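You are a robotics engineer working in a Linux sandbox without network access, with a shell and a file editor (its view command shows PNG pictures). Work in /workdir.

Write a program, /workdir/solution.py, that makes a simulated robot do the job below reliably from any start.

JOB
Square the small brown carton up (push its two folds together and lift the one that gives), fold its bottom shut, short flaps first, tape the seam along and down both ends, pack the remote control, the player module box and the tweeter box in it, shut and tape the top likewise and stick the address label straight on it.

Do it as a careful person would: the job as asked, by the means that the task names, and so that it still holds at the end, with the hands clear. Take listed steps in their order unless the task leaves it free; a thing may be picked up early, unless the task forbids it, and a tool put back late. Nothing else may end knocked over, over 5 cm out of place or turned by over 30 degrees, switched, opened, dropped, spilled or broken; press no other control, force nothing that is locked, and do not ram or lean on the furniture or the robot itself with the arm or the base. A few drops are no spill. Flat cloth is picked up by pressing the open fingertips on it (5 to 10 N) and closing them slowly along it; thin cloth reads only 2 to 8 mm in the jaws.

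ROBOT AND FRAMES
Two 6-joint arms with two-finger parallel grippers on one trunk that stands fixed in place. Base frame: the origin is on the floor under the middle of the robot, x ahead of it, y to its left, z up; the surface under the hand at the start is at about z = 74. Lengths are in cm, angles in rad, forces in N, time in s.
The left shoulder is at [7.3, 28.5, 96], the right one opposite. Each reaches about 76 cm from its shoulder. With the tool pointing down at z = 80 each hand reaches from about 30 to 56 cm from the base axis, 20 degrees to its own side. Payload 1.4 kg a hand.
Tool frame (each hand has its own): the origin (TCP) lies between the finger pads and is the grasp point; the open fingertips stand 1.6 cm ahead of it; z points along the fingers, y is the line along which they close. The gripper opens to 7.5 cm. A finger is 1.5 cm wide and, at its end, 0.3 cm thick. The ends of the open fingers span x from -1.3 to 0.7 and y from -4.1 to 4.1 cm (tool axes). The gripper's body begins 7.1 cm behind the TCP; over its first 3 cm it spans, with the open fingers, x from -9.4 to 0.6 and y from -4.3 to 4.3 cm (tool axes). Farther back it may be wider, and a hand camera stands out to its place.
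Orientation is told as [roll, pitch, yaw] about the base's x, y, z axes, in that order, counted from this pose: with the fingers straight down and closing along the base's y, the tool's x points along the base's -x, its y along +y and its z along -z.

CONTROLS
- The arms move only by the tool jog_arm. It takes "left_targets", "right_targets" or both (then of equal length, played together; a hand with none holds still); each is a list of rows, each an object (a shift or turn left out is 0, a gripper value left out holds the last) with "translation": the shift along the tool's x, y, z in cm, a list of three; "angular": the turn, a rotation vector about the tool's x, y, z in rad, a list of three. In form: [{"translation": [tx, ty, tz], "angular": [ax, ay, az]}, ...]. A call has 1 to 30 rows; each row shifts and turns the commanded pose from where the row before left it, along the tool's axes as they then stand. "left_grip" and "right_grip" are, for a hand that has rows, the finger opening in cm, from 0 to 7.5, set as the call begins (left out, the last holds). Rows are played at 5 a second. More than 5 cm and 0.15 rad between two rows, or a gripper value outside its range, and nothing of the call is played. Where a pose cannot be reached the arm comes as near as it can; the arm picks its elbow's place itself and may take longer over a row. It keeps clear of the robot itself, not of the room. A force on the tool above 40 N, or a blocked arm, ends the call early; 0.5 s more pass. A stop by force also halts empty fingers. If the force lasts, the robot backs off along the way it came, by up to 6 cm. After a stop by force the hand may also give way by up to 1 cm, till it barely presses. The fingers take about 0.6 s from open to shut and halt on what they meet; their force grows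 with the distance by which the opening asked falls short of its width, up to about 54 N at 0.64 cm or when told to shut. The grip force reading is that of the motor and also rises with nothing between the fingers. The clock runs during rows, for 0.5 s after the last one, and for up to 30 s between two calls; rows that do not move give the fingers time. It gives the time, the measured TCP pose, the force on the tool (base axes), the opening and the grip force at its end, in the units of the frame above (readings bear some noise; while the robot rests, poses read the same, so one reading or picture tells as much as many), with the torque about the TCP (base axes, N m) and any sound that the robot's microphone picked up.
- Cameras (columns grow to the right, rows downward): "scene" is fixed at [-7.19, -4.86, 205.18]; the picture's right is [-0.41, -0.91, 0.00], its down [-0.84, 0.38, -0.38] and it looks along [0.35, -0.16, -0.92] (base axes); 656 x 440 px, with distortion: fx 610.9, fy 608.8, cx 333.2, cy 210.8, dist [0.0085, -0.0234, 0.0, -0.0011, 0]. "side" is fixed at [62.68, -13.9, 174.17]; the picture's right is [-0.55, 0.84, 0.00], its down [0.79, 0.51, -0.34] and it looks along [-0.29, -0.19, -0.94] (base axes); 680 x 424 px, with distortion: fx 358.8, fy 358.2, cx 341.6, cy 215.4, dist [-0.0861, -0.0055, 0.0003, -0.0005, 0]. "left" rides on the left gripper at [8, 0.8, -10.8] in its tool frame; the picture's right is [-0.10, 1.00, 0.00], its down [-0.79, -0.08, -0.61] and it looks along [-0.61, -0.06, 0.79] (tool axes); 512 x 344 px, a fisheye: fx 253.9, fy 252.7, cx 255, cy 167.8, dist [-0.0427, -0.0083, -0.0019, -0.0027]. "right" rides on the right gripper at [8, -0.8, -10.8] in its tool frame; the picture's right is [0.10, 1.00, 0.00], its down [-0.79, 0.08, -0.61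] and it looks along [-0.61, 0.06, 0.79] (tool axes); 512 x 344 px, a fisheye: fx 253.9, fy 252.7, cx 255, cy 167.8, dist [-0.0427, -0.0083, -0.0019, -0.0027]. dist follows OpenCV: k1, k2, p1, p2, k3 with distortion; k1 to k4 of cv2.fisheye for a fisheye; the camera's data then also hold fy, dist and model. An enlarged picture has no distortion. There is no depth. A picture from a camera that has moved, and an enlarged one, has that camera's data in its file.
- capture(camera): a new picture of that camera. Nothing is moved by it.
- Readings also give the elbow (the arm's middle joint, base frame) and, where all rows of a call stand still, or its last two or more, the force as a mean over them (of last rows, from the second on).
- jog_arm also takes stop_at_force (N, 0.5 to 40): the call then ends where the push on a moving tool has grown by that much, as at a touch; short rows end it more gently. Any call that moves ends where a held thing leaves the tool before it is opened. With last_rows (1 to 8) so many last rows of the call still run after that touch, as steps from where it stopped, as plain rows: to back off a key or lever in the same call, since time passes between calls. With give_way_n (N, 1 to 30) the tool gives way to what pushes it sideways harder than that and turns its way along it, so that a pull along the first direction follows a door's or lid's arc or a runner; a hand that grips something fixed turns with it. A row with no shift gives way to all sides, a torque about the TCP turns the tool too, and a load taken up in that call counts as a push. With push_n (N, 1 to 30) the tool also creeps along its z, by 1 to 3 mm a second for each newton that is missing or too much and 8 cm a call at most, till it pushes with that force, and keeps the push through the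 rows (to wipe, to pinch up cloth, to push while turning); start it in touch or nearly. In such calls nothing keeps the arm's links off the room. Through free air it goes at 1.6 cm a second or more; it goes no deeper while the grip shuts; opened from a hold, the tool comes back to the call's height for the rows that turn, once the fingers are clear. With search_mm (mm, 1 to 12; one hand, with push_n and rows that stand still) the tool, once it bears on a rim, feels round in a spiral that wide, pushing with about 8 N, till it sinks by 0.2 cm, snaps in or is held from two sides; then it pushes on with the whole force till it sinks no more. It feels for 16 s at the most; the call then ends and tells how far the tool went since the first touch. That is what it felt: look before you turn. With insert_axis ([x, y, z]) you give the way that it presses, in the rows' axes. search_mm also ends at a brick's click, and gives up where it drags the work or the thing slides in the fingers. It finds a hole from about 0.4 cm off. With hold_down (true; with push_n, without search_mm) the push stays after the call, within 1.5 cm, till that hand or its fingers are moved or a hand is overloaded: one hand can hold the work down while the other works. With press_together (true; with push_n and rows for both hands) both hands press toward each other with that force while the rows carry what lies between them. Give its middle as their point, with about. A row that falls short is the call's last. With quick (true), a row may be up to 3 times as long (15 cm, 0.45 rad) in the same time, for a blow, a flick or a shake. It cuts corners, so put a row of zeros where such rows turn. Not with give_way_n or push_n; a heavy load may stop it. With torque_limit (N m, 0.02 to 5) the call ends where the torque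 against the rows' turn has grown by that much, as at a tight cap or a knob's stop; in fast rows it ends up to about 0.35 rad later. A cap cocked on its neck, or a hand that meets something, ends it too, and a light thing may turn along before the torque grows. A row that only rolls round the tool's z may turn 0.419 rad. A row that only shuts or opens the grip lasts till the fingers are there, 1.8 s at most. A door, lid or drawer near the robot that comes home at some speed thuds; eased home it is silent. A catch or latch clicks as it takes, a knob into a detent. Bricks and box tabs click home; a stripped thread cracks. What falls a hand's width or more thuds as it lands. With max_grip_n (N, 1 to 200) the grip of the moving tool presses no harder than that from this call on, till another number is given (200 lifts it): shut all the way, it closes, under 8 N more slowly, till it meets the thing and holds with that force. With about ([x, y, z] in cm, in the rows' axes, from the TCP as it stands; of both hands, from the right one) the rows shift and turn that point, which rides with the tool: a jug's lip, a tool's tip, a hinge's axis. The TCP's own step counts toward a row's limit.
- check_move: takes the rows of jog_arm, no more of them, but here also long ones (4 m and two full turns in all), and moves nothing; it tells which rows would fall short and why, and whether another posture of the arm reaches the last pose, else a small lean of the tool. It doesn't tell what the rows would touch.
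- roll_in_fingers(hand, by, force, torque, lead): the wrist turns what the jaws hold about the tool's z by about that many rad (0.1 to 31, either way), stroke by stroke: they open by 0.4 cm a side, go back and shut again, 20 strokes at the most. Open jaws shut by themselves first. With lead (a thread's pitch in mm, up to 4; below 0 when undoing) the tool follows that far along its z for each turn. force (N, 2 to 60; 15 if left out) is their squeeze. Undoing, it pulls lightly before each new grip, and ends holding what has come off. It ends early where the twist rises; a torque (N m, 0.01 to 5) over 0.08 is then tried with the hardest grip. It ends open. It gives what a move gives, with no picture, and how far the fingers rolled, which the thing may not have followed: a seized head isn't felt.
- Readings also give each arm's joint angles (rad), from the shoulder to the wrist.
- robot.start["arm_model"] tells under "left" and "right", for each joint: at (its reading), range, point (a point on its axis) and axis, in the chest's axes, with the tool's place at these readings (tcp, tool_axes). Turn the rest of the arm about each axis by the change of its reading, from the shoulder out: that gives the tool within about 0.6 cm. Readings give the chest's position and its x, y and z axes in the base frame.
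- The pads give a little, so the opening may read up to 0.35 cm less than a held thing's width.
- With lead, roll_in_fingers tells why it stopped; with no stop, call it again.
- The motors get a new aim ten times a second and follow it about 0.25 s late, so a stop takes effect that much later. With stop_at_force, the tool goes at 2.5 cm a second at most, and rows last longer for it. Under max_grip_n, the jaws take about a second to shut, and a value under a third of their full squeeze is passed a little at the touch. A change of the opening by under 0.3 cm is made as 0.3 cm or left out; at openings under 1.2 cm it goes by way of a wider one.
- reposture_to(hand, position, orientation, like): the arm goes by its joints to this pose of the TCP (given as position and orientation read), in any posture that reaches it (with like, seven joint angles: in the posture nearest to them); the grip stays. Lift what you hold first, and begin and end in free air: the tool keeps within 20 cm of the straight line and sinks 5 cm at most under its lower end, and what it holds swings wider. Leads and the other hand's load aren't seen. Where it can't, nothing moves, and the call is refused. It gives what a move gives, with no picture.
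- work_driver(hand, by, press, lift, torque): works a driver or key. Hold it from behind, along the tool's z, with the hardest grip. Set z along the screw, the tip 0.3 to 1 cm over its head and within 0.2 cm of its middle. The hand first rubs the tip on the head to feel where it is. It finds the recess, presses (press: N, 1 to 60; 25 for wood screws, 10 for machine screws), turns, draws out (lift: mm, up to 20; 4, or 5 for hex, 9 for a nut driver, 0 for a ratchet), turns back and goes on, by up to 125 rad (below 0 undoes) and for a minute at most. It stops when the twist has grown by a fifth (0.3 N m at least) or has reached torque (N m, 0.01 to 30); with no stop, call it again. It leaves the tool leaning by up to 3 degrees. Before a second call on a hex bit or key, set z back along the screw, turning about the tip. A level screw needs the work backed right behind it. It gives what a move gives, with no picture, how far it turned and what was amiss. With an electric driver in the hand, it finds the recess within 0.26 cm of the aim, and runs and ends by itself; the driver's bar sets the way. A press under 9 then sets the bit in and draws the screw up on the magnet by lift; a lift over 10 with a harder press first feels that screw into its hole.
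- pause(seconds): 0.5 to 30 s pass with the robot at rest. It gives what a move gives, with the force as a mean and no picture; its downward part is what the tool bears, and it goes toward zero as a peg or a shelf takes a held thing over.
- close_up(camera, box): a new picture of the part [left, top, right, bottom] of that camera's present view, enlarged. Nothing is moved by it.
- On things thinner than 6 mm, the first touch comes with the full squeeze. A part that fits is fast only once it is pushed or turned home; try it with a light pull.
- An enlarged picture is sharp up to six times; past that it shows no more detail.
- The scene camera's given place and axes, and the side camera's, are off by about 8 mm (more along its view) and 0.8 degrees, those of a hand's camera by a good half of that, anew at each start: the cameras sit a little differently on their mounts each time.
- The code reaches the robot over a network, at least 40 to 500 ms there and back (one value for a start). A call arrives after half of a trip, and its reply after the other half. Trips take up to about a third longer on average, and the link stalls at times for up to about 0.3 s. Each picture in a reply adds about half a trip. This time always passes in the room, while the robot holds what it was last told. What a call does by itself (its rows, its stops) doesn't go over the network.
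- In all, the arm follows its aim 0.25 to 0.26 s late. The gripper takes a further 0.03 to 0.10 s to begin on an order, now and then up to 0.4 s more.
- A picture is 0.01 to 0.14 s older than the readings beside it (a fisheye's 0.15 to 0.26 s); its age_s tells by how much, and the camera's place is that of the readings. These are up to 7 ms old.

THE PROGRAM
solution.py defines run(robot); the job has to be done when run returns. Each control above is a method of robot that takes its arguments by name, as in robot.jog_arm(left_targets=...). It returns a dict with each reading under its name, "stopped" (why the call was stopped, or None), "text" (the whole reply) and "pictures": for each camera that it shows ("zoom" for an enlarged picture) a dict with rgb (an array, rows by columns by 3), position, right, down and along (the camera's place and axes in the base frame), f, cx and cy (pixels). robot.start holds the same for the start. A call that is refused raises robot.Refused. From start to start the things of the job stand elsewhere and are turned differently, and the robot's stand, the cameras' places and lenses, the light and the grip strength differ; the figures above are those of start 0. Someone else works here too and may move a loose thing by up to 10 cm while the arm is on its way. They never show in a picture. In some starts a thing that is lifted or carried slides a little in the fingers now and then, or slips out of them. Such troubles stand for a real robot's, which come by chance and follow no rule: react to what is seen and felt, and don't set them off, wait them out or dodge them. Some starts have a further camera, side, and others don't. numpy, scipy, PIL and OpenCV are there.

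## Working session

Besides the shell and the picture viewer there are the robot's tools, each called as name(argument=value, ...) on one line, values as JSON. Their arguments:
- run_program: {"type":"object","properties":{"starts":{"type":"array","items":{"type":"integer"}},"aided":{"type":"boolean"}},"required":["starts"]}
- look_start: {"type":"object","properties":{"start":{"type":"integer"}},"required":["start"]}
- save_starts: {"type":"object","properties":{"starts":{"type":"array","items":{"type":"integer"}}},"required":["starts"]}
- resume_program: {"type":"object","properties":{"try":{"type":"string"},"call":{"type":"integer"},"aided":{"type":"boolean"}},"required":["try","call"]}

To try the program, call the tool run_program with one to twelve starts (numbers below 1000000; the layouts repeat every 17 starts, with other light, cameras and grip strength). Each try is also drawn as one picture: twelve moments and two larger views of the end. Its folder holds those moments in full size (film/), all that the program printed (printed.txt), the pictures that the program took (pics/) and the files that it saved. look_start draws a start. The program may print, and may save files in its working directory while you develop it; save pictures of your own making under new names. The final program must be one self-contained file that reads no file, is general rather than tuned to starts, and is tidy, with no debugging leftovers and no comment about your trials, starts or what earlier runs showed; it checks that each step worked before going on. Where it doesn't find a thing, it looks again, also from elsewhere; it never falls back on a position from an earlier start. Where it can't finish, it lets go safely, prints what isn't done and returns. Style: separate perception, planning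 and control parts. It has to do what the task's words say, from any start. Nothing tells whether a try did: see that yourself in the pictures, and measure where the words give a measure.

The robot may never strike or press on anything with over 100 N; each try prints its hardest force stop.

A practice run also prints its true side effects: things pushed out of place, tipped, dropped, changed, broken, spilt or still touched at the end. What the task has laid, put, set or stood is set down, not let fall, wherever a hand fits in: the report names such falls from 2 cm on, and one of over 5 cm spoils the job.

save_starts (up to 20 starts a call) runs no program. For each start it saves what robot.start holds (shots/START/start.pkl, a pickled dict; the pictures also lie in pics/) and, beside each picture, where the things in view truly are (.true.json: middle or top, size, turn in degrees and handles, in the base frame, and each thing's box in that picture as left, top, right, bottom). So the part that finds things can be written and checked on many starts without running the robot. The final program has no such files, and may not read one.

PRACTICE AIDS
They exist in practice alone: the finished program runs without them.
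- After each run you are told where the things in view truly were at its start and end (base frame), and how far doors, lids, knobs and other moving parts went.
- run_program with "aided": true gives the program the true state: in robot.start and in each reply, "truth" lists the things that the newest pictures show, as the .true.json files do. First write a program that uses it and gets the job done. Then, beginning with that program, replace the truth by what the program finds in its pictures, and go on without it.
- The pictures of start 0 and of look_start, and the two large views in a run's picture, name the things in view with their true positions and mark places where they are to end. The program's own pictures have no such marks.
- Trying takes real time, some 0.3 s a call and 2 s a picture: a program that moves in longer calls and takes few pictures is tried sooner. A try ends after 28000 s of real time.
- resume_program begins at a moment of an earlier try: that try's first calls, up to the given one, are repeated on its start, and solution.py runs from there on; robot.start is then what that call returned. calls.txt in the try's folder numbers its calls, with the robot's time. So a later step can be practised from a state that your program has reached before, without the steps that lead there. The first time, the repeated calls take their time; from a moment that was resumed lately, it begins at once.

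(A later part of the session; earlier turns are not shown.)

```bash
cd /workdir; cat src/d1_planning.py src/d3_places.py
```

```text
# =============================================================================
# Planning: hand postures, and clear ways between them
# =============================================================================

AMPLE = 3.
# The nearer a part of the finger is to its tip, the closer it may come to things.
FINGER_SLACK = np.repeat([9, 3, 1.7, 1.7, .7, .7, .5, .3], 2)
CLOSE_SLACK = np.r_[FINGER_SLACK + 1.7, [2.] * 9]
NO_SLACK = np.zeros(0)
JOINT_LEVERS = np.array([40., 40, 35, 30, 30, 25])


class Trouble(Exception):
    """Something cannot be done, or did not go as planned."""


@dataclass
class Aim:
    """A tool pose, and the force and torque that the tool is to exert there."""
    pose: np.ndarray
    wrench: np.ndarray = field(default_factory=lambda: np.zeros(6))


def pushing(pose, force, point=TIP):
    return Aim(pose, wrench_at(pose, point, force))


def as_aims(way):
    return [aim if isinstance(aim, Aim) else Aim(aim) for aim in way]


class Ways:
    """Alternative ways for a hand to do something, as named stages of stacked aims or bare poses.

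    Besides the room, the arm has to avoid some parts of the thing that it works on.
    The swept points are those that this thing passes through. The hand may bear a weight at a point of the tool.
    """

    def __init__(self, opening, liking, avoid=Boxes(), swept=np.zeros((0, 3)), load=None, slack=FINGER_SLACK, borne=(TIP, vec()), **stages):
        self.opening, self.avoid, self.swept, self.load, self.slack = opening, avoid, swept, load, slack
        self.stages = {name: as_aims(way) for name, way in stages.items()}
        aims = [aim for way in self.stages.values() for aim in way]
        self.poses = np.stack(np.broadcast_arrays(*(aim.pose for aim in aims)), 1)
        self.wrenches = np.stack([np.broadcast_to(aim.wrench, (len(self.poses), 6)) for aim in aims], 1) + wrench_at(self.poses, *borne)
        self.liking = np.broadcast_to(liking, len(self.poses))

    def stage(self, name, number):
        count = len(self.poses)
        return [Aim(np.broadcast_to(aim.pose, (count, 4, 4))[number], np.broadcast_to(aim.wrench, (count, 6))[number])
                for aim in self.stages[name]]


def chosen(ways, numbers):
    """For each stage of the ways with these numbers, each hand's aims."""
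    return {name: {hand: ways[hand].stage(name, number) for hand, number in numbers.items()}
            for name in next(iter(ways.values())).stages}


def displace(stages, hand, motion):
    """Move all aims of a hand by a small motion in the room."""
    for ways in stages.values():
        ways[hand] = [replace(aim, pose=motion @ aim.pose) for aim in ways[hand]]


def leeway(gaps):
    """The room that a gap amounts to where the robot keeps clear of itself by its own reckoning."""
    return 3 * (gaps - .6)


def arm_gaps(some, others, slack):
    """For each of an arm's balls, the room to those of the other arm."""
    gaps = ball_gaps(some, others)
    gaps[..., :len(slack)] += slack
    return np.minimum(gaps, leeway(ball_gaps(some[..., 4:], others[..., 4:])))


def clearances(balls, obstacles, others=None, slack=NO_SLACK):
    """How far each ball of an arm stays from the table, the robot, the obstacles and other balls."""
    gaps, reckoned = (obstacles + TRUNK + TABLE).gap(balls[..., :3]) - balls[..., 3], balls[..., :UPPER_ARM.start, 4:]
    gaps[..., :len(slack)] += slack
    gaps[..., UPPER_ARM] += [0, 3, 9]
    if others is not None:
        gaps = np.minimum(gaps, arm_gaps(balls, others, slack))
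    loose = np.r_[:HAND_BALLS, UPPER_ARM.stop:balls.shape[-2]]
    for part, room in ((loose, ball_gaps(balls[..., loose, :], balls[..., UPPER_ARM, :]) + 1),
                       (slice(HAND_BALLS), leeway(ball_gaps(reckoned[..., :HAND_BALLS, :], balls[..., UPPER_ARM, 4:]))),
                       (slice(UPPER_ARM.start), leeway(TRUNK.gap(reckoned[..., :3]) - reckoned[..., 3]))):
        gaps[..., part] = np.minimum(gaps[..., part], room)
    return gaps


def rate(arm, ways, obstacles, others):
    """The ways within reach, best first: their numbers, their least room and the arm's balls."""
    joints, room = arm.solve(ways.poses)
    room = np.minimum(room.min(1), (obstacles + TRUNK).gap(ways.swept).min(initial=AMPLE))
    numbers = np.argsort(-worth(room) - ways.liking)[:np.clip(np.sum(room > -.5), 10, 300)]
    lead = (1 + FLEX) * deflection(arm.hand, joints[numbers], ways.wrenches[numbers])
    balls = arm.balls(joints[numbers], ways.opening, ways.load, lead)
    room = np.minimum(room[numbers], clearances(balls, obstacles + ways.avoid, others, ways.slack).min((1, 2)))
    order = np.argsort(-worth(room) - ways.liking[numbers])[:16]
    return numbers[order], room[order], balls[order]


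def worth(room):
    """Room is worth the more the scarcer it is."""
    return room + 4 * np.minimum(room, .7)


def choose(calibration, ways, obstacles, others=None):
    """The number of the best way for each hand, and the least room that these leave."""
    rated = {hand: rate(calibration.arm(hand), options, obstacles, others) for hand, options in ways.items()}
    if len(rated) == 1:
        (hand, (numbers, room, _)), = rated.items()
        return {hand: numbers[0]}, room[0]
    (left, left_room, left_balls), (right, right_room, right_balls) = rated[LEFT], rated[RIGHT]
    gaps = arm_gaps(left_balls[:, None], right_balls[None], np.minimum(FINGER_SLACK, 1.5))
    room = np.minimum(np.minimum(left_room[:, None], right_room), gaps.min((2, 3)) - .5)
    i, j = peak(worth(room) + ways[LEFT].liking[left, None] + ways[RIGHT].liking[right])
    return {LEFT: left[i], RIGHT: right[j]}, room[i, j]


def stride(first, last):
    """About how far an arm's parts move between two sets of joint angles."""
    return norm((last - first) * JOINT_LEVERS)


def detours(arm, first, last):
    """Joint angles to pass through where the straight way is blocked."""
    ends = arm.pose(np.array([first, last]))
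    up, back = grid([0, 4, 9, 15, 22], [0, 5, 10])
    raised, room = arm.solve((shift(z=up) @ ends[:, None] @ shift(z=-back)).reshape(-1, 4, 4))
    chance = np.random.default_rng(0)
    between = first + chance.random((110, 1)) * (last - first)
    between += [0, -.25, -.1, 0, 0, 0] + chance.normal(size=(110, 6)) * np.linspace(.15, .7, 110)[:, None]
    return np.clip(np.concatenate([raised[room > -7], between]), JOINT_LOW + .08, JOINT_HIGH - .08)


def route(arm, first, last, opening, load, obstacles, others):
    """The corners of a clear way from one set of joint angles to another, or None."""
    def gaps(joints):
        return clearances(arm.balls(joints, opening, load), obstacles, others)

    def clear(joints, margin):
        eased = end_gaps + (min(.1, margin / 12) * stride(ends, joints[:, None]) - .5)[..., None]
        return np.all(gaps(joints) > np.minimum(eased.min(1), margin), 1)

    def passable(a, b, margin):
        return clear(np.linspace(a, b, int(stride(a, b) / 2) + 3), margin).all()

    ends = np.array([first, last])
    end_gaps = gaps(ends)
    if passable(first, last, 2.5):
        return ends
    for margin in (2.5, 1.2, .5):
        nodes = np.concatenate([ends, detours(arm, first, last)])
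        nodes = nodes[clear(nodes, margin)]
        costs = stride(nodes[:, None], nodes) + 6
        proven = set()
        for _ in range(400):
            before = dijkstra(costs, indices=1, return_predecessors=True)[1]
            if before[0] < 0:
                break
            way = [0]
            while way[-1] != 1:
                way.append(before[way[-1]])
            for a, b in set(zip(way, way[1:])) - proven:
                if not passable(nodes[a], nodes[b], margin):
                    costs[a, b] = costs[b, a] = 0
                    break
                proven.add((a, b))
            else:
                return nodes[way]
    return None


def viewing(target, ranges, slopes, bearings, rolls):
    """Tool poses that hold the hand's camera on a target, from all these places."""
    far, slope, bearing, roll = grid(ranges, slopes, bearings, rolls)
    return (at(target) @ posture(bearing, QUARTER - slope) @ shift(z=-far) @ turn(Z, roll)
            @ turn(Y, -np.arcsin(GAZE[0])) @ at(-Calibration.LENS))


def in_step(routes):
    """The routes with corners added, so that all take equally many steps."""
    lengths = {hand: np.r_[0, np.cumsum(stride(way[:-1], way[1:]) + 1e-6)] for hand, way in routes.items()}
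    shares = np.unique(np.concatenate([length / length[-1] for length in lengths.values()]))
    return {hand: np.transpose([np.interp(shares * lengths[hand][-1], lengths[hand], angles) for angles in way.T])
            for hand, way in routes.items()}


# =============================================================================
# Planning: where on the table to work
# =============================================================================

ENOUGH = 2.2
# Where the carton is laid down when it is turned over, from the work spot: as a rule, and where room is scarce.
BEDS = shift(y=3), turn(Z, -.5), turn(Z, -.5) @ shift(-4)
# The strokes that turn the carton end for end: the angle reached, and the walls that are pinched.
HALF_TURN = (.87, 0), (2.27, -1), (np.pi, -2)


def best_place(calibration, candidates, likings, plans, obstacles, enough=ENOUGH):
    """The candidate with the best sum of its liking and of the least room that the plans for it leave.

    Where a plan is a list, the best of these ways counts.
    """
    best = -np.inf, None, None
    for number in np.argsort(-likings)[:500]:
        room, untried = enough, plans(candidates[number])
        while worth(room) + likings[number] > best[0] + .15 and (plan := next(untried, None)):
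            room = min(room, max(choose(calibration, ways, obstacles)[1] for ways in (plan if isinstance(plan, list) else [plan])))
        if worth(room) + likings[number] > best[0] + .15:
            best = worth(room) + likings[number], candidates[number], room
    if best[1] is None or best[2] < -1.5:
        raise Trouble('there is no place with enough room')
    return best[1]


def work_zone(spot):
    """The part of the table that the carton and the hands need at the work spot."""
    return standing(spot @ shift(y=1), vec(33, 29, 20))


def squaring_zone(carton, goal):
    zone = standing(goal, vec(44, 10, 20))
    for foot in blend(carton.foot, goal, [.33, .67, 1]):
        zone += standing(foot, vec(35, 24.5, 20))
    return zone


def in_the_way(world, zone, moved=()):
    """The goods that reach into a zone. Those that have been moved out of it may graze it."""
    return [name for name in GOODS if zone.gap(bulk(name, world.places[name]).rim_points()).min() < .1 - (name in moved)]


def work_spot(calibration, world):
    """Where both hands can turn, shut and tape the carton, and where they can lay it down."""
    def plans(choice):
        spot, bed = choice
        upended = Carton(*planar(spot), upright=True, flaps=SHUT + OPEN)
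        for name in BERTHS:
            yield [stowing(replace(upended, flaps=OPEN + SHUT), hand, name) for hand in HANDS]
        yield tipping(upended, bed)
        yield [raising(upended.rolled().placed(bed), spot, hand) for hand in HANDS]
        for shut in (replace(upended, flaps=SHUT + SHUT), upended):
            yield taping(shut)
            yield creasing(shut.folded({NEAR: 0}))
            yield tucking(shut.folded(dict(enumerate(OPEN))))
            yield creasing_far(shut.folded({NEAR: CREASED, FAR: 0}))
            yield closing_far(shut.folded({NEAR: .55, FAR: .8}))
            yield sliding(shut, spot @ turn(Z, .8), 0)
            yield holding(shut.folded({NEAR: 0, FAR: 0}))
            yield pressing(shut.folded({NEAR: .5}))
        yield truing(replace(upended, flaps=OPEN + OPEN), spot)

    x, y, yaw = grid(span(28, 44, 2), span(-24, 0, 2), np.radians(span(-105, -80, 5)))
    spots, obstacles = on_table(x, y, yaw), world.obstacles('carton', *GOODS)
    rims = apply(spots[:, None], ring(12.5, 13, vec()) + Z)
    inset = world.inset(rims).min(1)
    fits = (inset > 0) & (obstacles.gap(rims).min(1) > 1)
    likings = .2 * np.minimum(inset, 5) - .04 * abs(x - 39) - .02 * abs(y + 12) - 2 * abs(yaw + 1.62)
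    likings = likings[fits] - [.3 * len(in_the_way(world, work_zone(spot))) for spot in spots[fits]]
    return best_place(calibration, [(spot, spot @ bed) for bed in BEDS for spot in spots[fits]],
                      np.concatenate([likings - 2.5 * (bed is not BEDS[0]) for bed in BEDS]), plans, obstacles)


def squaring_spot(calibration, world, spot):
    """Where the flat carton is to lie so that both its folds are in reach; if possible, to be raised from there."""
    carton = world.carton

    def plans(choice):
        near, goal = choice
        tube = replace(carton, shear=QUARTER).placed(goal @ shift(-WIDTH / 2))
        yield squeezing(carton.placed(goal))
        yield [raising(tube, spot, hand) for hand in HANDS] if near else sliding(tube, tube.foot @ shift(5), 0)
        yield bending(replace(carton, shear=.6).placed(goal @ shift(-1.2)))

    along, across, yaw = grid(span(-14, 14, 2), span(-6, 8, 2), np.radians(span(-40, 10, 10)))
    goals, obstacles = spot @ turn(Z, yaw) @ shift(along, across), world.obstacles('carton', *GOODS)
    rims = np.array([passing(carton.boxes().rim_points(), carton.foot, blend(carton.foot, goal, [1, .67, .33])) for goal in goals])
    fits = (world.inset(rims).min(1) > -3) & (obstacles.gap(rims).min(1) > 1)
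    likings = -.04 * np.hypot(along - 7, across) - 1.2 * abs(yaw)
    likings = likings[fits] - [.3 * len(in_the_way(world, squaring_zone(carton, goal) + work_zone(spot))) for goal in goals[fits]]
    return best_place(calibration, list(product((True, False), goals[fits])), np.r_[likings, likings - 3], plans, obstacles)[1]


def raising_spot(calibration, world, spot):
    """From where a hand can raise the lying carton; if possible, from where it is."""
    carton = world.carton

    def plans(goal):
        yield [raising(carton.placed(goal), spot, hand) for hand in HANDS]
        if goal is not goals[0]:
            yield sliding(carton, goal, 0)

    along, across, yaw = grid(span(-8, 8, 2), span(-3, 7, 2), np.radians(span(-30, 10, 10)))
    goals = [carton.foot, *spot @ turn(Z, yaw) @ shift(along, across)]
    likings = np.r_[.5, -.04 * np.hypot(along, across - 3) - 1.2 * abs(yaw)]
    return best_place(calibration, goals, likings, plans, world.obstacles('carton'), 1)


def siding(calibration, world, name, zone, taker):
    """A hand that can move a thing out of a zone, and a place for it; with a taker, one for that hand to grasp it at."""
    place, obstacles = world.places[name], world.obstacles(name)
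    rooms = {hand: choose(calibration, carrying(hand, name, place, place), obstacles)[1] for hand in HANDS}
    hands = [hand for hand in HANDS if rooms[hand] >= min(max(rooms.values()), 1)]

    def plans(choice):
        if taker:
            yield grasping(choice[1], taker, name)
        yield carrying(choice[0], name, place, choice[1])

    step = 2 if taker else 3
    goals = on_table(*grid(span(21, 69, step), span(-54, 42, step), span(0, 2.6, .52)))
    rims = passing(bulk(name, place).rim_points(), place, [goals])
    room = np.minimum(np.minimum((obstacles + TRUNK).gap(rims), world.inset(rims) + .5), zone.gap(rims) + 1.5).min(1)
    if taker:
        room[calibration.arm(taker).solve(goals[:, None] @ packing_grip(name, symmetries(name)))[1].max(1) < .5] = 0
    goals, room = goals[room > 2], room[room > 2]
    likings = np.concatenate([.5 * np.minimum(room, 5) - .01 * distance(place, goals)[0]
                              - .1 * abs(norm((origin(goals) - SHOULDER[hand])[:, :2]) - 40) for hand in hands])
    return best_place(calibration, list(product(hands, goals)), likings, plans, obstacles, min(max(rooms.values()), ENOUGH))


def gun_stand(calibration, world, zone):
    """Where the gun can lie, near its place, so that the hand can take it the way that taping needs."""
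    place = world.places[GUN]

    def plans(goal):
        yield taking_gun(goal)
        yield shifting_gun(place, goal)

    x, y, yaw = grid(span(-8, 16, 4), span(-16, 4, 4), span(-2, 2, .25))
    goals = shift(x, y) @ place @ at(HUB) @ turn(Z, yaw) @ at(-HUB)
    rims, obstacles = passing(bulk(GUN, place).rim_points(), place, [goals]), world.obstacles(GUN)
    fits = np.minimum((obstacles + zone + TRUNK).gap(rims), world.inset(rims)).min(1) > 1
    likings = -.04 * np.hypot(x, y) - .4 * abs(yaw) - .5 * (np.hypot(x, y) + abs(yaw) > 0)
    return best_place(calibration, goals[fits], likings[fits], plans, obstacles)


def label_hold(calibration, world):
    """Where the carton is to stand, which hand is to take the label and how, and the half of the lid for it."""
    carton = world.carton

    def plans(choice):
        spot, grip, half = choice
        yield peeling(world.places['label'], *grip, carton.placed(spot).boxes())
        yield labelling(carton.placed(spot), *grip, half)

    spots = [carton.foot] + [spot for spot in carton.foot @ shift([0, -9, 9, -9, 9], [-7, 0, 0, -6, -6])
                             if world.inset(origin(spot)) > 12
                             and choose(calibration, sliding(carton, spot, 0), world.obstacles('carton'))[1] > 1]
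    choices = list(product(spots, product(HANDS, (-QUARTER, QUARTER), span(-.6, .6, .2)), (-1, 1)))
    likings = np.array([-3 * abs(skew) - 2 * (spot is not spots[0]) for spot, (_, _, skew), _ in choices])
    return best_place(calibration, choices, likings, plans, world.obstacles('label', 'carton'))
```

```bash
cd /workdir; grep -n "^def \|^class \|^[A-Z_, ]* = " src/d2_plans.py; cat src/g4_tape.py
```

```text
7:def raised(pose, height):
11:def passing(points, first, poses):
16:def dragging(carton, goal, hands=HANDS):
30:def lower_wall(carton):
35:def squeezing(carton, higher=0.):
62:def bending(carton):
89:def clasp(side, reach, tilt, lean, swivel):
94:def turning_over(carton, goal, shares, clearance):
101:def flap_grip(carton, flap, along, slant):
106:def raising(carton, goal, hand):
129:def truing(carton, goal):
140:def tipping(carton, goal):
161:def sliding(carton, goal, quarters):
180:def on_flap(carton, flap, angle, postures, place, force=0., point=TIP):
188:def spreading(carton, flaps):
208:def tucking(carton):
225:def holding(carton):
239:CREASED, CREASING_PLACE, CREASING_ANGLES = 1.05, vec(7.5, 0, 5.2), span(.2, 1.45, .25)
242:def creasing(carton):
261:def far_postures(carton, place):
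269:def creasing_far(carton):
280:def closing_far(carton):
305:def pressing(carton):
321:GUN_TILT = .3
324:def gun_grip(tilt):
329:def taping(carton, held=inverse(GUN_LYING @ gun_grip(GUN_TILT))):
354:def taking_gun(place):
361:def laying(hand, load, place):
368:def shifting_gun(place, goal):
378:def goods_grip(name, yaw=0., tilt=0., lean=0., short=0.):
383:def taking(name, liking, grips, **later):
388:def packing_grip(name, yaw=0.):
393:def grasping(place, hand, name):
398:def carrying(hand, name, place, goal):
406:BERTHS = {'remote control': vec(0, -2.6, 0), 'player module box': vec(0, 2.6, .5), 'tweeter box': vec(0, -2.5, 1.9)}
409:def stowing(carton, hand, name):
428:def label_grip(slope, roll, skew):
433:def peeling(place, hand, roll, skew, avoid=Boxes()):
443:def label_seat(carton, hand, half):
448:def dab(hand, point):
454:def labelling(carton, hand, roll, skew, half):
465:def smoothing(carton, label, hand):
475:def backing_off(hand, pose, opening):


# =============================================================================
# The job: shutting and taping
# =============================================================================

# How the upper flaps come to rest when they are let go, after each step of shutting them.
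RESTING_FLAPS = OPEN, (0., 1.1, 0., 1.1), (.5, 1.47, 0., 1.47), (.55, 1.5, .8, 1.5), (.85, 1.53, .85, 1.53), SHUT


def tuck(work):
    """Fold the short flaps in. The right hand stays on them; the stages of its plan are returned."""
    arms, world = work.arms, work.world
    short = work.approach('carton', tucking)
    work.play(short, lower=.4)
    arms.push(short['fold'], 4.5)
    work.play(short, ease=.4)
    arms.move({RIGHT: short['leave'][RIGHT]}, .6)
    world.carton = replace(world.carton, shear=QUARTER)
    work.check_flaps({LEFT_END: 1.8, RIGHT_END: 1.08})
    holder = work.plan(holding(world.carton))
    for _ in range(3):
        arms.move(holder['ready'], grips={RIGHT: WIDE_OPEN})
        work.play(holder, fold=.35)
        work.expect({RIGHT_END: QUARTER})
        aside = apply(inverse(world.carton.foot) @ arms.pose(RIGHT), TIP)[0]
        if abs(aside) < .5:
            break
        displace(holder, RIGHT, at(rotate(world.carton.foot, -aside * X)))
    arms.move({LEFT: short['leave'][LEFT]}, .6)
    world.carton = world.carton.folded({LEFT_END: QUARTER})
    return holder


def crease(work, holder=None):
    """Bend the long flaps so far that they stay over the short ones."""
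    arms, world = work.arms, work.world
    near = work.approach('carton', creasing, busy=bool(holder))
    work.play(near, reach=.5)
    pinch_flaps(work, CREASE_GRIP, LEFT)
    work.play(near, start=.6)
    if arms.miss(LEFT)[2] > 1.2:
        raise Trouble('the near flap jams on a short one')
    if holder:
        work.play(holder, leave=.6)
    work.play(near, finish=.6)
    world.carton = world.carton.folded({NEAR: CREASED})
    far = work.approach('carton', creasing_far, busy=True)
    work.play(far, touch=.4)
    arms.push(near['brace'] | far['fold'], 5)
    arms.move(near['back'] | far['leave'], .5)
    arms.grip({LEFT: 2.5})
    work.play(near, leave=.6)
    work.check_flaps(dict(enumerate(RESTING_FLAPS[3])))


def shut(work):
    """Fold the long flaps flat. The left hand stays on them; the stages of its plan are returned."""
    arms, world, far = work.arms, work.world, None
    if world.carton.flaps[FAR] < NEARLY_SHUT:
        far = work.approach('carton', closing_far)
        work.play(far, touch=.4)
        arms.push(far['fold'], 4)
        arms.move({LEFT: far['leave'][LEFT]})
        world.carton = world.carton.folded({FAR: QUARTER})
    lid = work.approach('carton', pressing, busy=bool(far))
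    work.play(lid, lower=.5)
    if world.carton.flaps[NEAR] < NEARLY_SHUT:
        arms.push(lid['fold'], 4.5)
    work.play(lid, press=.5)
    if norm(arms.miss(LEFT)[:2]) > 2.5 or not .1 < arms.miss(LEFT)[2] < 2:
        raise Trouble('the long flaps do not lie flat')
    if far:
        arms.move({RIGHT: far['leave'][RIGHT]}, .7)
    work.check_flaps(dict(enumerate(SHUT)))
    return lid


def shift_gun(work, goal):
    """Slide the gun to a place, if it is not there yet."""
    arms, places = work.arms, work.world.places
    for _ in range(4):
        apart, turned = distance(places[GUN], goal)
        if apart < 2 and turned < .15:
            return
        stages = work.approach(GUN, partial(shifting_gun, goal=goal))
        work.play(stages, lower=.4)
        arms.shut(30, RIGHT)
        arms.move({RIGHT: [raised(aim.pose, arms.miss(RIGHT)[2]) for aim in stages['slide'][RIGHT]]}, .4)
        arms.grip({RIGHT: 5})
        work.play(stages, leave=.7)
        places[GUN] = goal
        work.look(GUN)
    raise Trouble('the tape gun cannot be shifted')


def ready_gun(work):
    """See to it that the gun lies so that it can be taken for taping."""
    work.look(GUN)
    if work.room(taking_gun(work.world.places[GUN]), GUN) < .8:
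        shift_gun(work, gun_stand(work.calibration, work.world, work_zone(work.spot)))


def lay_strip(work, lid):
    """Tape up the right end wall and along the seam past its middle. The left hand holds the lid until the tape does."""
    arms, world = work.arms, work.world
    pick_up(work, RIGHT, GUN, taking_gun, busy=True)
    work.approach('carton', partial(taping, held=arms.loads[RIGHT].pose), busy=True)
    strip = work.plan(taping(world.carton, work.regard(RIGHT).pose))
    work.play(strip, ready=.5)
    arms.move({**strip['touch'], LEFT: lid['press'][LEFT] + lid['brace'][LEFT]}, .3)
    arms.move({**strip['climb'], LEFT: lid['brace'][LEFT] + lid['press'][LEFT]}, .25)
    before = world.carton.foot
    work.glance('carton')
    displace(strip, RIGHT, world.carton.foot @ inverse(before))
    arms.move({RIGHT: strip['climb'][RIGHT][-1:]}, .4)
    work.play(strip, press=.3)
    work.play(lid, leave=.6)
    work.play(strip, roll=.25, cut=.5)
    put_down(work, RIGHT, world.places[GUN])


def is_taped(work):
    world = work.world
    if not world.carton.is_shut:
        return False
    world.carton = world.carton.folded(dict(enumerate(SHUT)))
    pictures = work.peer(apply(world.carton.top, 7 * X), rotate(world.carton.foot, X + Z))
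    work.sight('carton', pictures)
    return shows_tape(world.carton, pictures)


def seal(work):
    """Shut the upper mouth, from whatever state it is in, and tape the half of the seam that is on the right."""
    world = work.world
    for _ in range(4):
        work.foresee(world.carton, *(world.carton.folded(dict(enumerate(flaps))) for flaps in RESTING_FLAPS))
        world.carton = read_flaps(world, work.judge())
        if is_taped(work):
            return
        if max(world.carton.flaps[:4]) < .3 and min(world.carton.flaps[4:]) < NEARLY_SHUT:
            true_up(work)
        else:
            centre(work)
        ready_gun(work)
        if world.carton.flaps[NEAR] < .3 or min(world.carton.flaps[flap] for flap in SHORT_FLAPS) < 1.22:
            spread(work, LONG_FLAPS)
            crease(work, tuck(work))
        elif world.carton.flaps[NEAR] < .7 and world.carton.flaps[FAR] < .4:
            crease(work)
        lay_strip(work, shut(work))
    raise Trouble('the tape does not stick all along')
```

```bash
cd /workdir; sed -n '1,28p;318,478p' src/d2_plans.py; cat src/g5_pack.py
```

```text
# =============================================================================
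# Planning: what the hands do to the carton
# =============================================================================

def raised(pose, height):
    return shift(z=height) @ pose


def passing(points, first, poses):
    """Where points of a thing come to lie as it is moved from its first pose through others."""
    return np.concatenate([apply((pose @ inverse(first))[..., None, :, :], points) for pose in poses], -2)


def dragging(carton, goal, hands=HANDS):
    """A fingertip of each hand presses on the flat carton and slides it. One alone cannot turn it."""
    feet = blend(carton.foot, goal, [0, .33, .67, 1])
    along, across, tilt, lean = grid([0, 5, 9, 13], [-8, 0, 8], span(0, .75, .25), [0, .35])
    liking = -abs(along - 10 * (len(hands) - 1)) / 6 - abs(across) / 14 - tilt - lean
    ways = {}
    for hand in hands:
        postures = posture(bearing(hand, origin(goal)), tilt, SIDE[hand] * lean)
        poses = [touch(apply(foot, vec(SIDE[hand] * along, across, 1)), Z, postures) for foot in feet]
        ways[hand] = Ways(0, liking, ready=[raised(poses[0], 6)], press=[poses[0]],
                          drag=[pushing(pose, -6 * Z) for pose in poses], leave=[poses[-1], raised(poses[-1], 5)])
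    return ways

                       leave=[shut, raised(shut, 3) @ shift(z=-3), at(rotate(carton.foot, vec(-13, 0, 7))) @ shut])}


GUN_TILT = .3


def gun_grip(tilt):
    """The tool's pose in the frame of the gun, on the handle and with the camera toward the roller."""
    return shift(-3.9, HANDLE_Y, -.6) @ posture(np.pi, -tilt)


def taping(carton, held=inverse(GUN_LYING @ gun_grip(GUN_TILT))):
    """The roller runs up the right end wall, over the edge and along the seam past its middle. Lifting it cuts the tape."""
    upright, trailing = grid(span(1.4, 1.9, .1), span(.9, 1.9, .2))
    grip = inverse(held @ GUN_LYING)
    wall, roller = LENGTH / 2 + CARD + ROLLER_RADIUS, apply(inverse(grip), ROLLER)

    def gun(along, height, force=vec(), share=0.):
        pose = carton.top @ shift(along, 0, height) @ turn(Y, upright + share * (trailing - upright)) @ turn(X, QUARTER)
        return pushing(pose @ at(-ROLLER) @ grip, rotate(carton.foot, force), roller)

    down = vec(-1.5, 0, -11)
    return {RIGHT: Ways(HANDLE_WIDTH, -3 * abs(upright - 1.5) - abs(trailing - 1.3), carton.boxes(),
                        borne=(apply(inverse(grip), GUN_BALANCE), GUN_WEIGHT * Z),
                        ready=[gun(wall + 3, -6)], touch=[gun(wall, -6), gun(wall, -6, -6.5 * X)],
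                        climb=[gun(wall, -1.5, vec(-6.5, 0, 1)), gun(wall - .3, -1, -2 * X), gun(wall - .3, 1, vec(-1.5, 0, 2)),
                               gun(10, 2.3, Z), gun(8.8, 2.3)],
                        press=[gun(8.8, ROLLER_RADIUS, vec(-.5, 0, -11)), gun(4, ROLLER_RADIUS, down)],
                        roll=[gun(-4, ROLLER_RADIUS, down, 1)],
                        cut=[gun(-4, ROLLER_RADIUS, -X, 1), gun(-4.5, 11, share=1)])}


# =============================================================================
# Planning: what the hands do to the other things
# =============================================================================

def taking_gun(place):
    """The right hand lifts the gun by its handle."""
    tilt = GUN_TILT + span(-.1, .1, .1)
    grips = place @ GUN_LYING @ gun_grip(tilt)
    return {RIGHT: Ways(5, -5 * abs(tilt - GUN_TILT), ready=[raised(grips, 7)], lower=[grips], lift=[raised(grips, 8)])}


def laying(hand, load, place):
    """The hand sets its load down, just as it holds it."""
    pose = place[None] @ inverse(load.pose)
    return {hand: Ways(5, 0, ready=[raised(pose, 6)], leave=[raised(pose, 6)],
                       set_down=[raised(pose, 1), pushing(pose, -load.weight * Z, apply(load.pose, load.balance))])}


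def shifting_gun(place, goal):
    """The right hand slides and turns the gun on the table by the knob on its hub."""
    yaw, tilt = grid(span(-3, 3, .4), [0, .15, .3])
    feet = blend(place, goal, span(0, 1, .2))
    poses = [foot @ GUN_LYING @ touch(HUB, Z, posture(yaw, tilt)) for foot in feet]
    swept = passing(bulk(GUN, place).rim_points() * [1, 1, 0] + TABLE_Z * Z, place, feet[1:])
    return {RIGHT: Ways(5, -3 * tilt, swept=swept, ready=[raised(poses[0], 6)], lower=[poses[0], pushing(poses[0], -3 * Z)],
                        slide=poses, leave=[raised(poses[-1], 5)])}


def goods_grip(name, yaw=0., tilt=0., lean=0., short=0.):
    """The tool's pose, in the frame of a thing's foot, that holds it across its width, so far short of its middle."""
    return turn(Z, yaw) @ touch(vec(-short, 0, max(GOODS[name][0][2] - 1.9, .2) + 2 * abs(lean)), Z, posture(0, tilt, lean), TIP * Z)


def taking(name, liking, grips, **later):
    return Ways(min(GOODS[name][0][1] + 2.4, WIDE_OPEN), liking, slack=np.minimum(FINGER_SLACK, 2) + .5,
                ready=[raised(grips, 3) @ shift(z=-4)], lower=[grips], lift=[raised(grips, 4) @ shift(z=-2)], **later)


def packing_grip(name, yaw=0.):
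    """A grip near one end and with the camera raised, in which the hand fits into the carton."""
    return goods_grip(name, yaw, -.3, short=max(GOODS[name][0][0] / 2 - 3.5, .8))


def grasping(place, hand, name):
    """The hand takes a thing to pack it."""
    return {hand: taking(name, 0, place @ packing_grip(name, symmetries(name)))}


def carrying(hand, name, place, goal):
    """The hand takes a thing, at a slant if need be, and sets it down elsewhere."""
    yaw, tilt, lean, short, end = grid(symmetries(name), span(-.2, 1, .15), [-.15, 0, .15], [0, GOODS[name][0][0] / 4], [0, np.pi])
    grips, drops = place @ goods_grip(name, yaw, tilt, lean, short), goal @ goods_grip(name, yaw + end, tilt, lean, short)
    return {hand: taking(name, -abs(tilt) - 8 * abs(lean) - .3 * short, grips, set_down=[raised(drops, 6), drops])}


# How far across the carton and how high in it each thing goes, in the order of packing.
BERTHS = {'remote control': vec(0, -2.6, 0), 'player module box': vec(0, 2.6, .5), 'tweeter box': vec(0, -2.5, 1.9)}


def stowing(carton, hand, name):
    """The hand lowers a thing through the middle of the mouth, and leans to reach its berth at one side.

    Once its body is past the one short flap, it makes way for the camera.
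    """
    grip, (_, across, height) = packing_grip(name), BERTHS[name] + 2 * CARD * Z
    middle = FLAP / 2 * (np.sin(carton.flaps[NEAR]) - np.sin(carton.flaps[FAR]))

    def inside(up, share=1.):
        along = np.interp(height + up + grip[2, 3], [4.5, 6.5], [-3.2, -4.5])
        lean = share * (across + .8) / 18
        return (carton.foot @ shift(0, middle + share * (across - middle), height + up + 2 * abs(lean)) @ turn(X, lean)
                @ turn(Z, [0, np.pi]) @ shift(along - grip[0, 3]) @ grip)

    way = [inside(19 - height, 0), inside(5, 0), inside(3.5, .5), inside(1.7)]
    return {hand: Ways(GOODS[name][0][1], 0, carton.boxes(), slack=np.full(HAND_BALLS - 1, 2.), ready=way[:1], lower=way[1:],
                       set_down=[pushing(inside(0), -1.5 * Z)], leave=way[::-1])}


def label_grip(slope, roll, skew):
    """The tool's pose, in the label's frame, with the jaws above and below its free end."""
    return shift(-LABEL_HOLD) @ posture(skew, QUARTER - slope) @ turn(Z, roll)


def peeling(place, hand, roll, skew, avoid=Boxes()):
    """The hand pinches the label's free end and draws it off the feeder."""
    slope = span(.25, .55, .1)

    def grip(back=0., up=0.):
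        return place @ shift(-back, 0, LABEL_Z + .6 + up) @ label_grip(slope, roll, skew)

    return {hand: Ways(3, -5 * abs(slope - .45), avoid, ready=[grip(5, 1)], reach=[grip()], peel=[grip(8), grip(9, 3)])}


def label_seat(carton, hand, half):
    """The label's pose on one half of the lid, when it is laid from the end at this hand."""
    return carton.top @ shift(y=3.4 * half) @ turn(Z, np.pi * (hand == RIGHT))


def dab(hand, point):
    """Poses that put a fingertip on a point from above, and the liking for them."""
    yaw, tilt, lean = grid(span(-1.2, 1.2, .4), [0, .3, .6], span(-.6, .6, .3))
    return touch(point, Z, posture(bearing(hand, point) + yaw, tilt, lean)), -abs(yaw) / 2 - tilt - abs(lean)


def labelling(carton, hand, roll, skew, half):
    """One hand lays the label on its seat, and lets go while the other one holds it down."""
    seat, slope = label_seat(carton, hand, half), span(.4, .6, .1)
    lay = seat @ shift(z=1 + 1.6 * np.sin(slope)) @ label_grip(slope, roll, skew)
    away, (finger, liking) = lay @ shift(z=-5), dab(OTHER[hand], apply(seat, 2 * X))
    pressed = pushing(finger, -5 * Z)
    return {hand: Ways(0, -5 * abs(slope - .5), ready=[raised(lay, 7)], lay=[lay], press=[lay] * 2, free=[away], leave=[raised(away, 3)]),
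            OTHER[hand]: Ways(0, liking, ready=[raised(finger, 13)], lay=[raised(finger, 4)], press=[finger, pressed], free=[pressed],
                              leave=[raised(finger, 4)])}


def smoothing(carton, label, hand):
    """A fingertip dabs the label, at this pose on the lid, down all over."""
    seat = carton.top @ label
    finger, liking = dab(hand, origin(seat))
    spots = at(rotate(seat, vec([0, -3.5, -3.5, 3.5, 3.5], [0, -1.6, 1.6, 1.6, -1.6])))[:, None] @ finger
    return {hand: Ways(0, liking, ready=[raised(finger, 4)],
                       **{f'dab {number}': [raised(spot, 2), spot, pushing(spot, -7 * Z), pushing(spot, -7 * Z), raised(spot, 2.5)]
                          for number, spot in enumerate(spots)})}


def backing_off(hand, pose, opening):
    """The hand draws back and up from what it touches."""
    back, up = grid([0, 2.5, 5], [2, 5])
    return {hand: Ways(opening, .6 * back + .1 * up, leave=[raised(pose @ shift(z=-back), up)])}


# =============================================================================
# The job: packing and labelling
# =============================================================================

def is_packed(work, name):
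    pictures = work.peer(origin(work.world.carton.middle), Z)
    work.sight('carton', pictures)
    return shows_packed(work.world.carton, name, pictures)


def pack(work, name):
    arms, world = work.arms, work.world
    world.carton = read_flaps(world, work.judge())
    centre(work)
    for flaps in (LONG_FLAPS, SHORT_FLAPS):
        spread(work, flaps)
    if not work.glance(name) and is_packed(work, name):
        del world.places[name]
        return
    work.look(name)
    stows = {hand: work.room(stowing(world.carton, hand, name), 'carton') for hand in HANDS}
    grasps = {hand: work.room(grasping(world.places[name], hand, name), name) for hand in HANDS}
    hand = max(HANDS, key=lambda hand: (min(stows[hand], .5), grasps[hand]))
    if grasps[hand] < .3:
        set_aside(work, name, taker=hand)
    pick_up(work, hand, name, partial(grasping, hand=hand, name=name))
    held = arms.loads[hand].pose
    stages = work.approach('carton', partial(stowing, hand=hand, name=name))
    if has_slid(work.regard(hand), held):
        raise Trouble(f'the {name} slides in the fingers')
    if not arms.lower(hand, stages['lower'][hand]) or not arms.holds(hand):
        arms.move({hand: [raised(arms.pose(hand), 2), *stages['ready'][hand]]}, .4)
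        raise Trouble(f'the {name} does not go into the carton')
    work.play(stages, set_down=.3)
    work.release(hand, world.carton.foot, arms.opening(hand) + .9)
    work.play(stages, leave=.5)
    if not is_packed(work, name):
        raise Trouble(f'the {name} does not show in the carton')
    del world.places[name]


def take_label(work, hand, roll, skew):
    stages = work.approach('label', partial(peeling, hand=hand, roll=roll, skew=skew))
    work.play(stages, reach=.4)
    work.arms.shut(LABEL_GRIP, hand)
    shape = np.array([[x, y, -.5, 1.8] for x in (-1.5, 1, 3.5) for y in (-1.5, 1.5)])
    work.arms.loads[hand] = Load('label', inverse(label_grip(0, roll, skew)), 0, shape)
    work.play(stages, peel=.3)


def lay_label(work, hand, roll, skew, half):
    arms, world = work.arms, work.world
    stages = work.approach('carton', partial(labelling, hand=hand, roll=roll, skew=skew, half=half))
    seat = label_seat(world.carton, hand, half)
    expected = raised(seat, arms.pose(hand)[2, 3] - seat[2, 3])
    seen = fit_label(world, expected, .6, work.watch('carton'), work.calibration)
    if seen is not None:
        displace(stages, hand, expected @ inverse(seen))
    elif recognise(world, 'label', work.watch('label'), work.calibration):
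        work.release(hand, world.places['label'], 3)
        raise Trouble('the label stays on its feeder')
    work.play(stages, ready=.5, lay=.3, press=.4)
    work.release(hand, world.places['label'], .8)
    work.play(stages, free=.4, leave=.7)


def stuck_label(work):
    """The label's pose on the lid, or None."""
    (hand, _, _), half = work.label_hold
    pictures = work.peer(origin(work.world.carton.top), Z)
    work.sight('carton', pictures)
    return fit_label(work.world, label_seat(work.world.carton, hand, half), 0, pictures, work.calibration)


def stick_label(work):
    world, stuck = work.world, None
    if work.label_hold and not work.arms.loads:
        stuck = stuck_label(work)
    if stuck is None:
        if not work.arms.loads:
            centre(work)
            spot, *work.label_hold = label_hold(work.calibration, world)
            bring(work, spot)
            take_label(work, *work.label_hold[0])
        lay_label(work, *work.label_hold[0], work.label_hold[1])
        stuck = stuck_label(work)
    if stuck is None:
        raise Trouble('the label does not show on the lid')
    on_lid = inverse(world.carton.top) @ stuck
    dabs = work.approach('carton', *(partial(smoothing, label=on_lid, hand=hand) for hand in (RIGHT, LEFT)))
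    for stage in dabs.values():
        work.arms.move(stage, .5)
```

```bash
cd /workdir; cat tmp/sc.py; cat dev/data.py; grep -n "def likeness" -A32 src/c1_pictures.py
```

```text
import sys,glob; sys.path.insert(0,'/workdir/dev')
from data import *
import harness
from harness import TN
def test(W,name,P,t):
    o=W.obstacles(name); O=Overview(P,o); ok=(W.inset(MAP)>1)&(o.gap(MAP+Z)>1); near=norm((MAP-t['centre'])[...,:2])<9
    R=[O.match(p,ALL_YAWS,ok&near) for p in LOOKS[name][0]]; k=np.argmax([r[1] for r in R]); F=max(O.match(p,ALL_YAWS,ok&(norm((MAP-t['centre'])[...,:2])>(24 if name==GUN else 12)))[1] for p in LOOKS[name][0])
    e=norm(R[k][0][:2]-t['centre'][:2])
    return '/'.join('%.0f'%(100*r[1]) for r in R)+'(%.0f)'%(100*F)+('!%.0f'%e if e>2 else '')
for d in sorted(glob.glob('/workdir/runs/069_start*'))+['/workdir/runs/063_start1','/workdir/runs/065_start4']:
    run=d.split('/')[-1]; n,w,T=pickle.load(open(d+'/state_room.pkl','rb')); P,_=load_obs(run,w.calibration,lambda o:o['step']=='survey' and o['n']>0)
    P=[p for p in P if not p.zoomed]; P=P[6:]
    print(run[-7:],*[k[:3]+' '+test(w.world,k,P,T[TN[k][0]]) for k in TN])
for run,L in (('069_start2',((344,345),(349,352),(354,357),(359,362))),('069_start3',((396,397),(399,402),(404,407),(409,412)))):
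    w=pickle.load(open(f'/workdir/runs/{run}/state_seal1.pkl','rb'))[1]
    for a,b in L:
        P,_=load_obs(run,w.calibration,lambda o:a<=o['n']<=b); t=P[-1].truth['red tape gun']; print(a,test(w.world,GUN,P,t),test(w.world,GUN,[p for p in P if p.camera!='side'],t),end=' | ')
    print()
import sys,pickle,json,glob,time,os; sys.path.insert(0,'/workdir/dev'); sys.dont_write_bytecode=True
from sol import *
np.set_printoptions(precision=2,suppress=True,linewidth=200)
D=np.radians
M=pickle.load(open('/workdir/tmp/M.pkl','rb'))
def tpose(t): return at(t['centre'])@turn(Z,D(t['yaw']))
def true_flat(n):
    t=M[n%17]['small brown carton inside']; p=apply(at(t['top'])@turn(Z,D(t['yaw'])),vec(7,4.2)); return Carton(p[0],p[1],D(t['yaw']),False,FLAT)
class FA:
    def __init__(s,r,loads=None,bent=None): s.readings=r; s.l=loads or {}; s.b=bent
    def bent(s,h): return s.b[h] if s.b else read_joints(s.readings,h)
    def opening(s,h): return s.readings[h+'_grip_width']
    def load_balls(s,h): return s.l.get(h)
def start_pics(n,cal=None):
    s=pickle.load(open(f'/workdir/shots/{n}/start.pkl','rb')); cal=cal or Calibration()
    return [Picture(c,d,FA(s),cal) for c,d in s['pictures'].items()]
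def montage(ims,cols,w,out='/workdir/tmp/a.png'):
    h=int(w*ims[0].shape[0]/ims[0].shape[1]); ims=[cv2.resize(i if i.ndim==3 else cv2.merge([i]*3),(w,h),interpolation=cv2.INTER_AREA) for i in ims]; ims+=[ims[0]*0]*(-len(ims)%cols)
    cv2.imwrite(out,np.vstack([np.hstack(ims[i:i+cols]) for i in range(0,len(ims),cols)])[...,::-1])
def u8(a,lo,hi): return np.uint8(np.clip((np.nan_to_num(a,nan=lo)-lo)/(hi-lo),0,1)*255)
def stream(f):
    with open(f,'rb') as g:
        while True:
            try: yield pickle.load(g)
            except EOFError: return
def load_obs(run,cal=None,keep=lambda o:True):
    cal=cal or Calibration(); out=[]
    for o in stream(f'/workdir/runs/{run}/obs.pkl'):
        if not keep(o): continue
        o['data']['rgb']=cv2.imdecode(o['data']['rgb'],1); p=Picture(o['camera'],o['data'],FA(o['readings'],o['loads'],o.get('bent')),cal); p.n=o['n']; p.truth=o['truth']; p.fresh=o['fresh']; p.step=o['step']; p.zoomed='dist' not in o['data'] and o['data']['f']>700; out.append(p)
    return out,cal
def draw(p,model,values,obst=Boxes(),k=2,crop=True):
    o=Outline(p,model,model.boxes(*values),obst); im=cv2.resize(p.rgb,None,fx=k,fy=k,interpolation=cv2.INTER_CUBIC)
    if len(o.pixels)<5: return im
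    off,st=o.edges(7)
    for q,n,f,s,ou,w in zip(o.pixels,o.normals,off,st,o.outer,o.weights):
        sup=(s/w*np.exp(-f**2/8)).max(); cv2.circle(im,tuple(np.int32(((q+.5)*k-.5)*4)),5,(0,255,0 if ou else 255) if sup>.4 else (255,0,0 if ou else 255),-1,cv2.LINE_AA,2)
    if crop:
        lo,hi=o.pixels.min(0)*k,o.pixels.max(0)*k; c=(lo+hi)/2; r=max((hi-lo)[0]/2/1.3,(hi-lo)[1]/2)+15
        im=cv2.getRectSubPix(im,(int(2.6*r),int(2*r)),tuple(map(float,c)))
    return im
FLATM=Model(lambda x,y,yaw:Carton(x,y,yaw,shear=FLAT).boxes(),'card')
def true_cal(ps,n,cal):
    T=true_flat(n); tv=np.array([T.x,T.y,T.yaw]); use=[p for p in ps if p.zoomed][-2:]+[p for p in ps if p.camera in HANDS][2:12]
    c0=Calibration()
    for h in HANDS: find_mount(c0,[p for p in ps if p.camera==h][:6])
    prior=e=Estimate.guess(c0,tv,[.05,.05,.005])
    for p in use:
        f=fit(FLATM,[p],e)
        if f.support>.4: e=f
    e=fit(FLATM,use,prior,start=e.mean); cal.errors=e.mean[:ERRORS]; cal.certainty=leading(e.certainty,ERRORS)
    for p in ps:
        if p not in use: p.place(cal)
    return e,use
def wire(im,p,boxes,k=1,col=(0,255,0)):
    for P,s in zip(boxes.poses,boxes.sizes):
        for a in range(3):
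            for u,v in product((-.5,.5),repeat=2):
                q=np.zeros((30,3)); q[:,a]=np.linspace(-.5,.5,30); q[:,(a+1)%3]=u; q[:,(a+2)%3]=v; w=apply(P,q*s); w=w[unit(w-origin(p.pose))@p.pose[:3,2]>.35]
                if len(w)>1: cv2.polylines(im,[np.int32(p.project(w)*k)],False,col,1,cv2.LINE_AA)
    return im
def plan_view(w,extra=(),title='',k=3):
    im=np.full((120*k,150*k,3),255,np.uint8); px=lambda P:np.int32(np.c_[(55-P[:,1])*k,(92-P[:,0])*k])
    cv2.fillPoly(im,[px(apply(w.table,np.array([[0,0,0],[200,0,0],[200,w.depth,0],[0,w.depth,0]])))],(240,228,210))
    def box(B,col,t=-1):
        for P,s in zip(B.poses,B.sizes):
            h=cv2.convexHull(px(apply(P,np.array(list(product((-.5,.5),repeat=3)))*s))); cv2.drawContours(im,[h],-1,col,t)
    if w.carton: box(w.carton.boxes(),(205,170,110))
    for nme,p in w.places.items(): box(bulk(nme,p),{'le':(180,180,180),'ta':(220,40,40),'la':(60,60,90),'re':(0,0,0),'pl':(0,160,0),'tw':(0,0,230)}[nme[:2]])
    box(TRUNK,(90,90,90),1)
    for B,col in extra: box(B,col,1)
    cv2.putText(im,str(title),(5,20),0,.6,(0,0,0),2); return im
def true_carton(T,yaw=-QUARTER):
    """the Carton that the truth describes (needs both end walls)"""
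    c=lambda k:np.array(T['C '+k]['centre']); sh=D(T['C right wall']['now'])
    z=unit(np.array(T['C right wall']['axis'])); d=c('right wall')-c('left wall'); d=unit(d-z*(d@z))
    x=rotate(turn(z,np.arctan2(CARD*np.cos(sh),20+CARD*np.sin(sh))),d); m=(c('right wall')+c('left wall'))/2
    names=[f'{w} {e}' for e in('top','bottom') for w in('front','right','back','left')]
    up=abs(z[2])>.7; want=vec(np.cos(yaw),np.sin(yaw),0)
    if x@want<0: x=-x; names=[names[i] for i in(2,3,0,1,6,7,4,5)]
    if (z[2] if up else np.cross(z,x)[2])<0: z=-z; sh=np.pi-sh; names=[names[i] for i in(6,5,4,7,2,1,0,3)]
    y=np.cross(z,x); fl=[0.]*8
    for k,t in T.items():
        if k.endswith('flap'):
            p=np.array(t['pivot'])-m; a,b=p@x/10,p@y/7
            fl[4*int(p@z<0)+((1 if a>0 else 3) if abs(a)>abs(b) else (2 if b>0 else 0))]=D(t['now'])
    return Carton(m[0],m[1],np.arctan2(x[1],x[0]),up,sh,tuple(fl))
def why(ways,cal=None,obst=Boxes(),numbers=None):
    """which limit binds on the best way"""
    cal=cal or Calibration(); n,room=(numbers,0) if numbers else choose(cal,ways,obst); print('room %.1f'%room,n)
    for h,k in n.items():
        w=ways[h]; P=w.poses[k]; q,r=cal.arm(h).solve(P); g=clearances(cal.arm(h).balls(q,w.opening,w.load),obst+w.avoid,None,w.slack)
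        names=[s for s,a in w.stages.items() for _ in a]
        for i,s in enumerate(names): print(h[0],s[:6].ljust(6),origin(P[i]).round(0),'z',P[i][:3,2].round(1),'q',q[i].round(1),'reach %.1f gap %.1f@%d'%(r[i],g[i].min(),g[i].argmin()))
        if len(w.swept): print('swept %.1f'%(obst+TRUNK).gap(w.swept).min(),'liking %.1f'%w.liking[k])
def flapset(keep=lambda r:True):
    for r in stream('/workdir/tmp/flapset.pkl'):
        if not keep(r): continue
        run,n,step,world,cal,c,t,sup,O,poses=r
        P=[Picture(o['camera'],{**o['data'],'rgb':cv2.imdecode(o['data']['rgb'],1)},FA(o['readings'],o['loads'],o.get('bent')),cal) for o in O]
        for p,pose in zip(P,poses): p.place(cal); p.pose=pose
        yield run,n,step,world,cal,c,t,sup,P
79:def likeness(colours, kind):
80-    """From 0 to 1: how well colours fit a kind."""
81-    low, high = np.float32(COLOURS[kind])
82-    if kind == 'card':
83-        colours = colours - SHADE * np.minimum(colours[..., 2:], 0)
84-    return np.clip((np.minimum(colours - low, high - colours) / np.float32([.08, .03, .2])).min(-1) + .5, 0, 1)
85-
86-
87-class Picture:
88-    """A picture with its camera, and with the state that the arms were in."""
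89-
90-    def __init__(self, camera, data, arms, calibration):
91-        self.camera = camera
92-        self.rgb = data['rgb']
93-        self.focal = np.array([data['f'], data.get('fy', data['f'])])
94-        self.centre = np.array([data['cx'], data['cy']])
95-        self.fisheye = data.get('model') == 'fisheye'
96-        self.distortion = np.array(data.get('dist', np.zeros(5)))
97-        self.joints = {hand: arms.bent(hand) for hand in HANDS}
98-        self.openings = {hand: arms.opening(hand) for hand in HANDS}
99-        self.loads = {hand: arms.load_balls(hand) for hand in HANDS}
100-        self.given = at(data['position'])
101-        self.given[:3, :3] = Rotation.from_matrix(np.transpose([data['right'], data['down'], data['along']])).as_matrix()
102-        if camera in HANDS:
103-            self.given = inverse(read_pose(arms.readings, camera)) @ self.given
104-        self.valid = self._lit_area()
105-        self.place(calibration)
106-        self.colours = log_colours(self.rgb)
107-        if camera not in calibration.table_colours:
108-            calibration.table_colours[camera] = table_colour(self.colours[self.valid > 0])
109-        self.colours -= calibration.table_colours[camera]
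110-
111-    def place(self, calibration, shake=np.zeros(6)):
```

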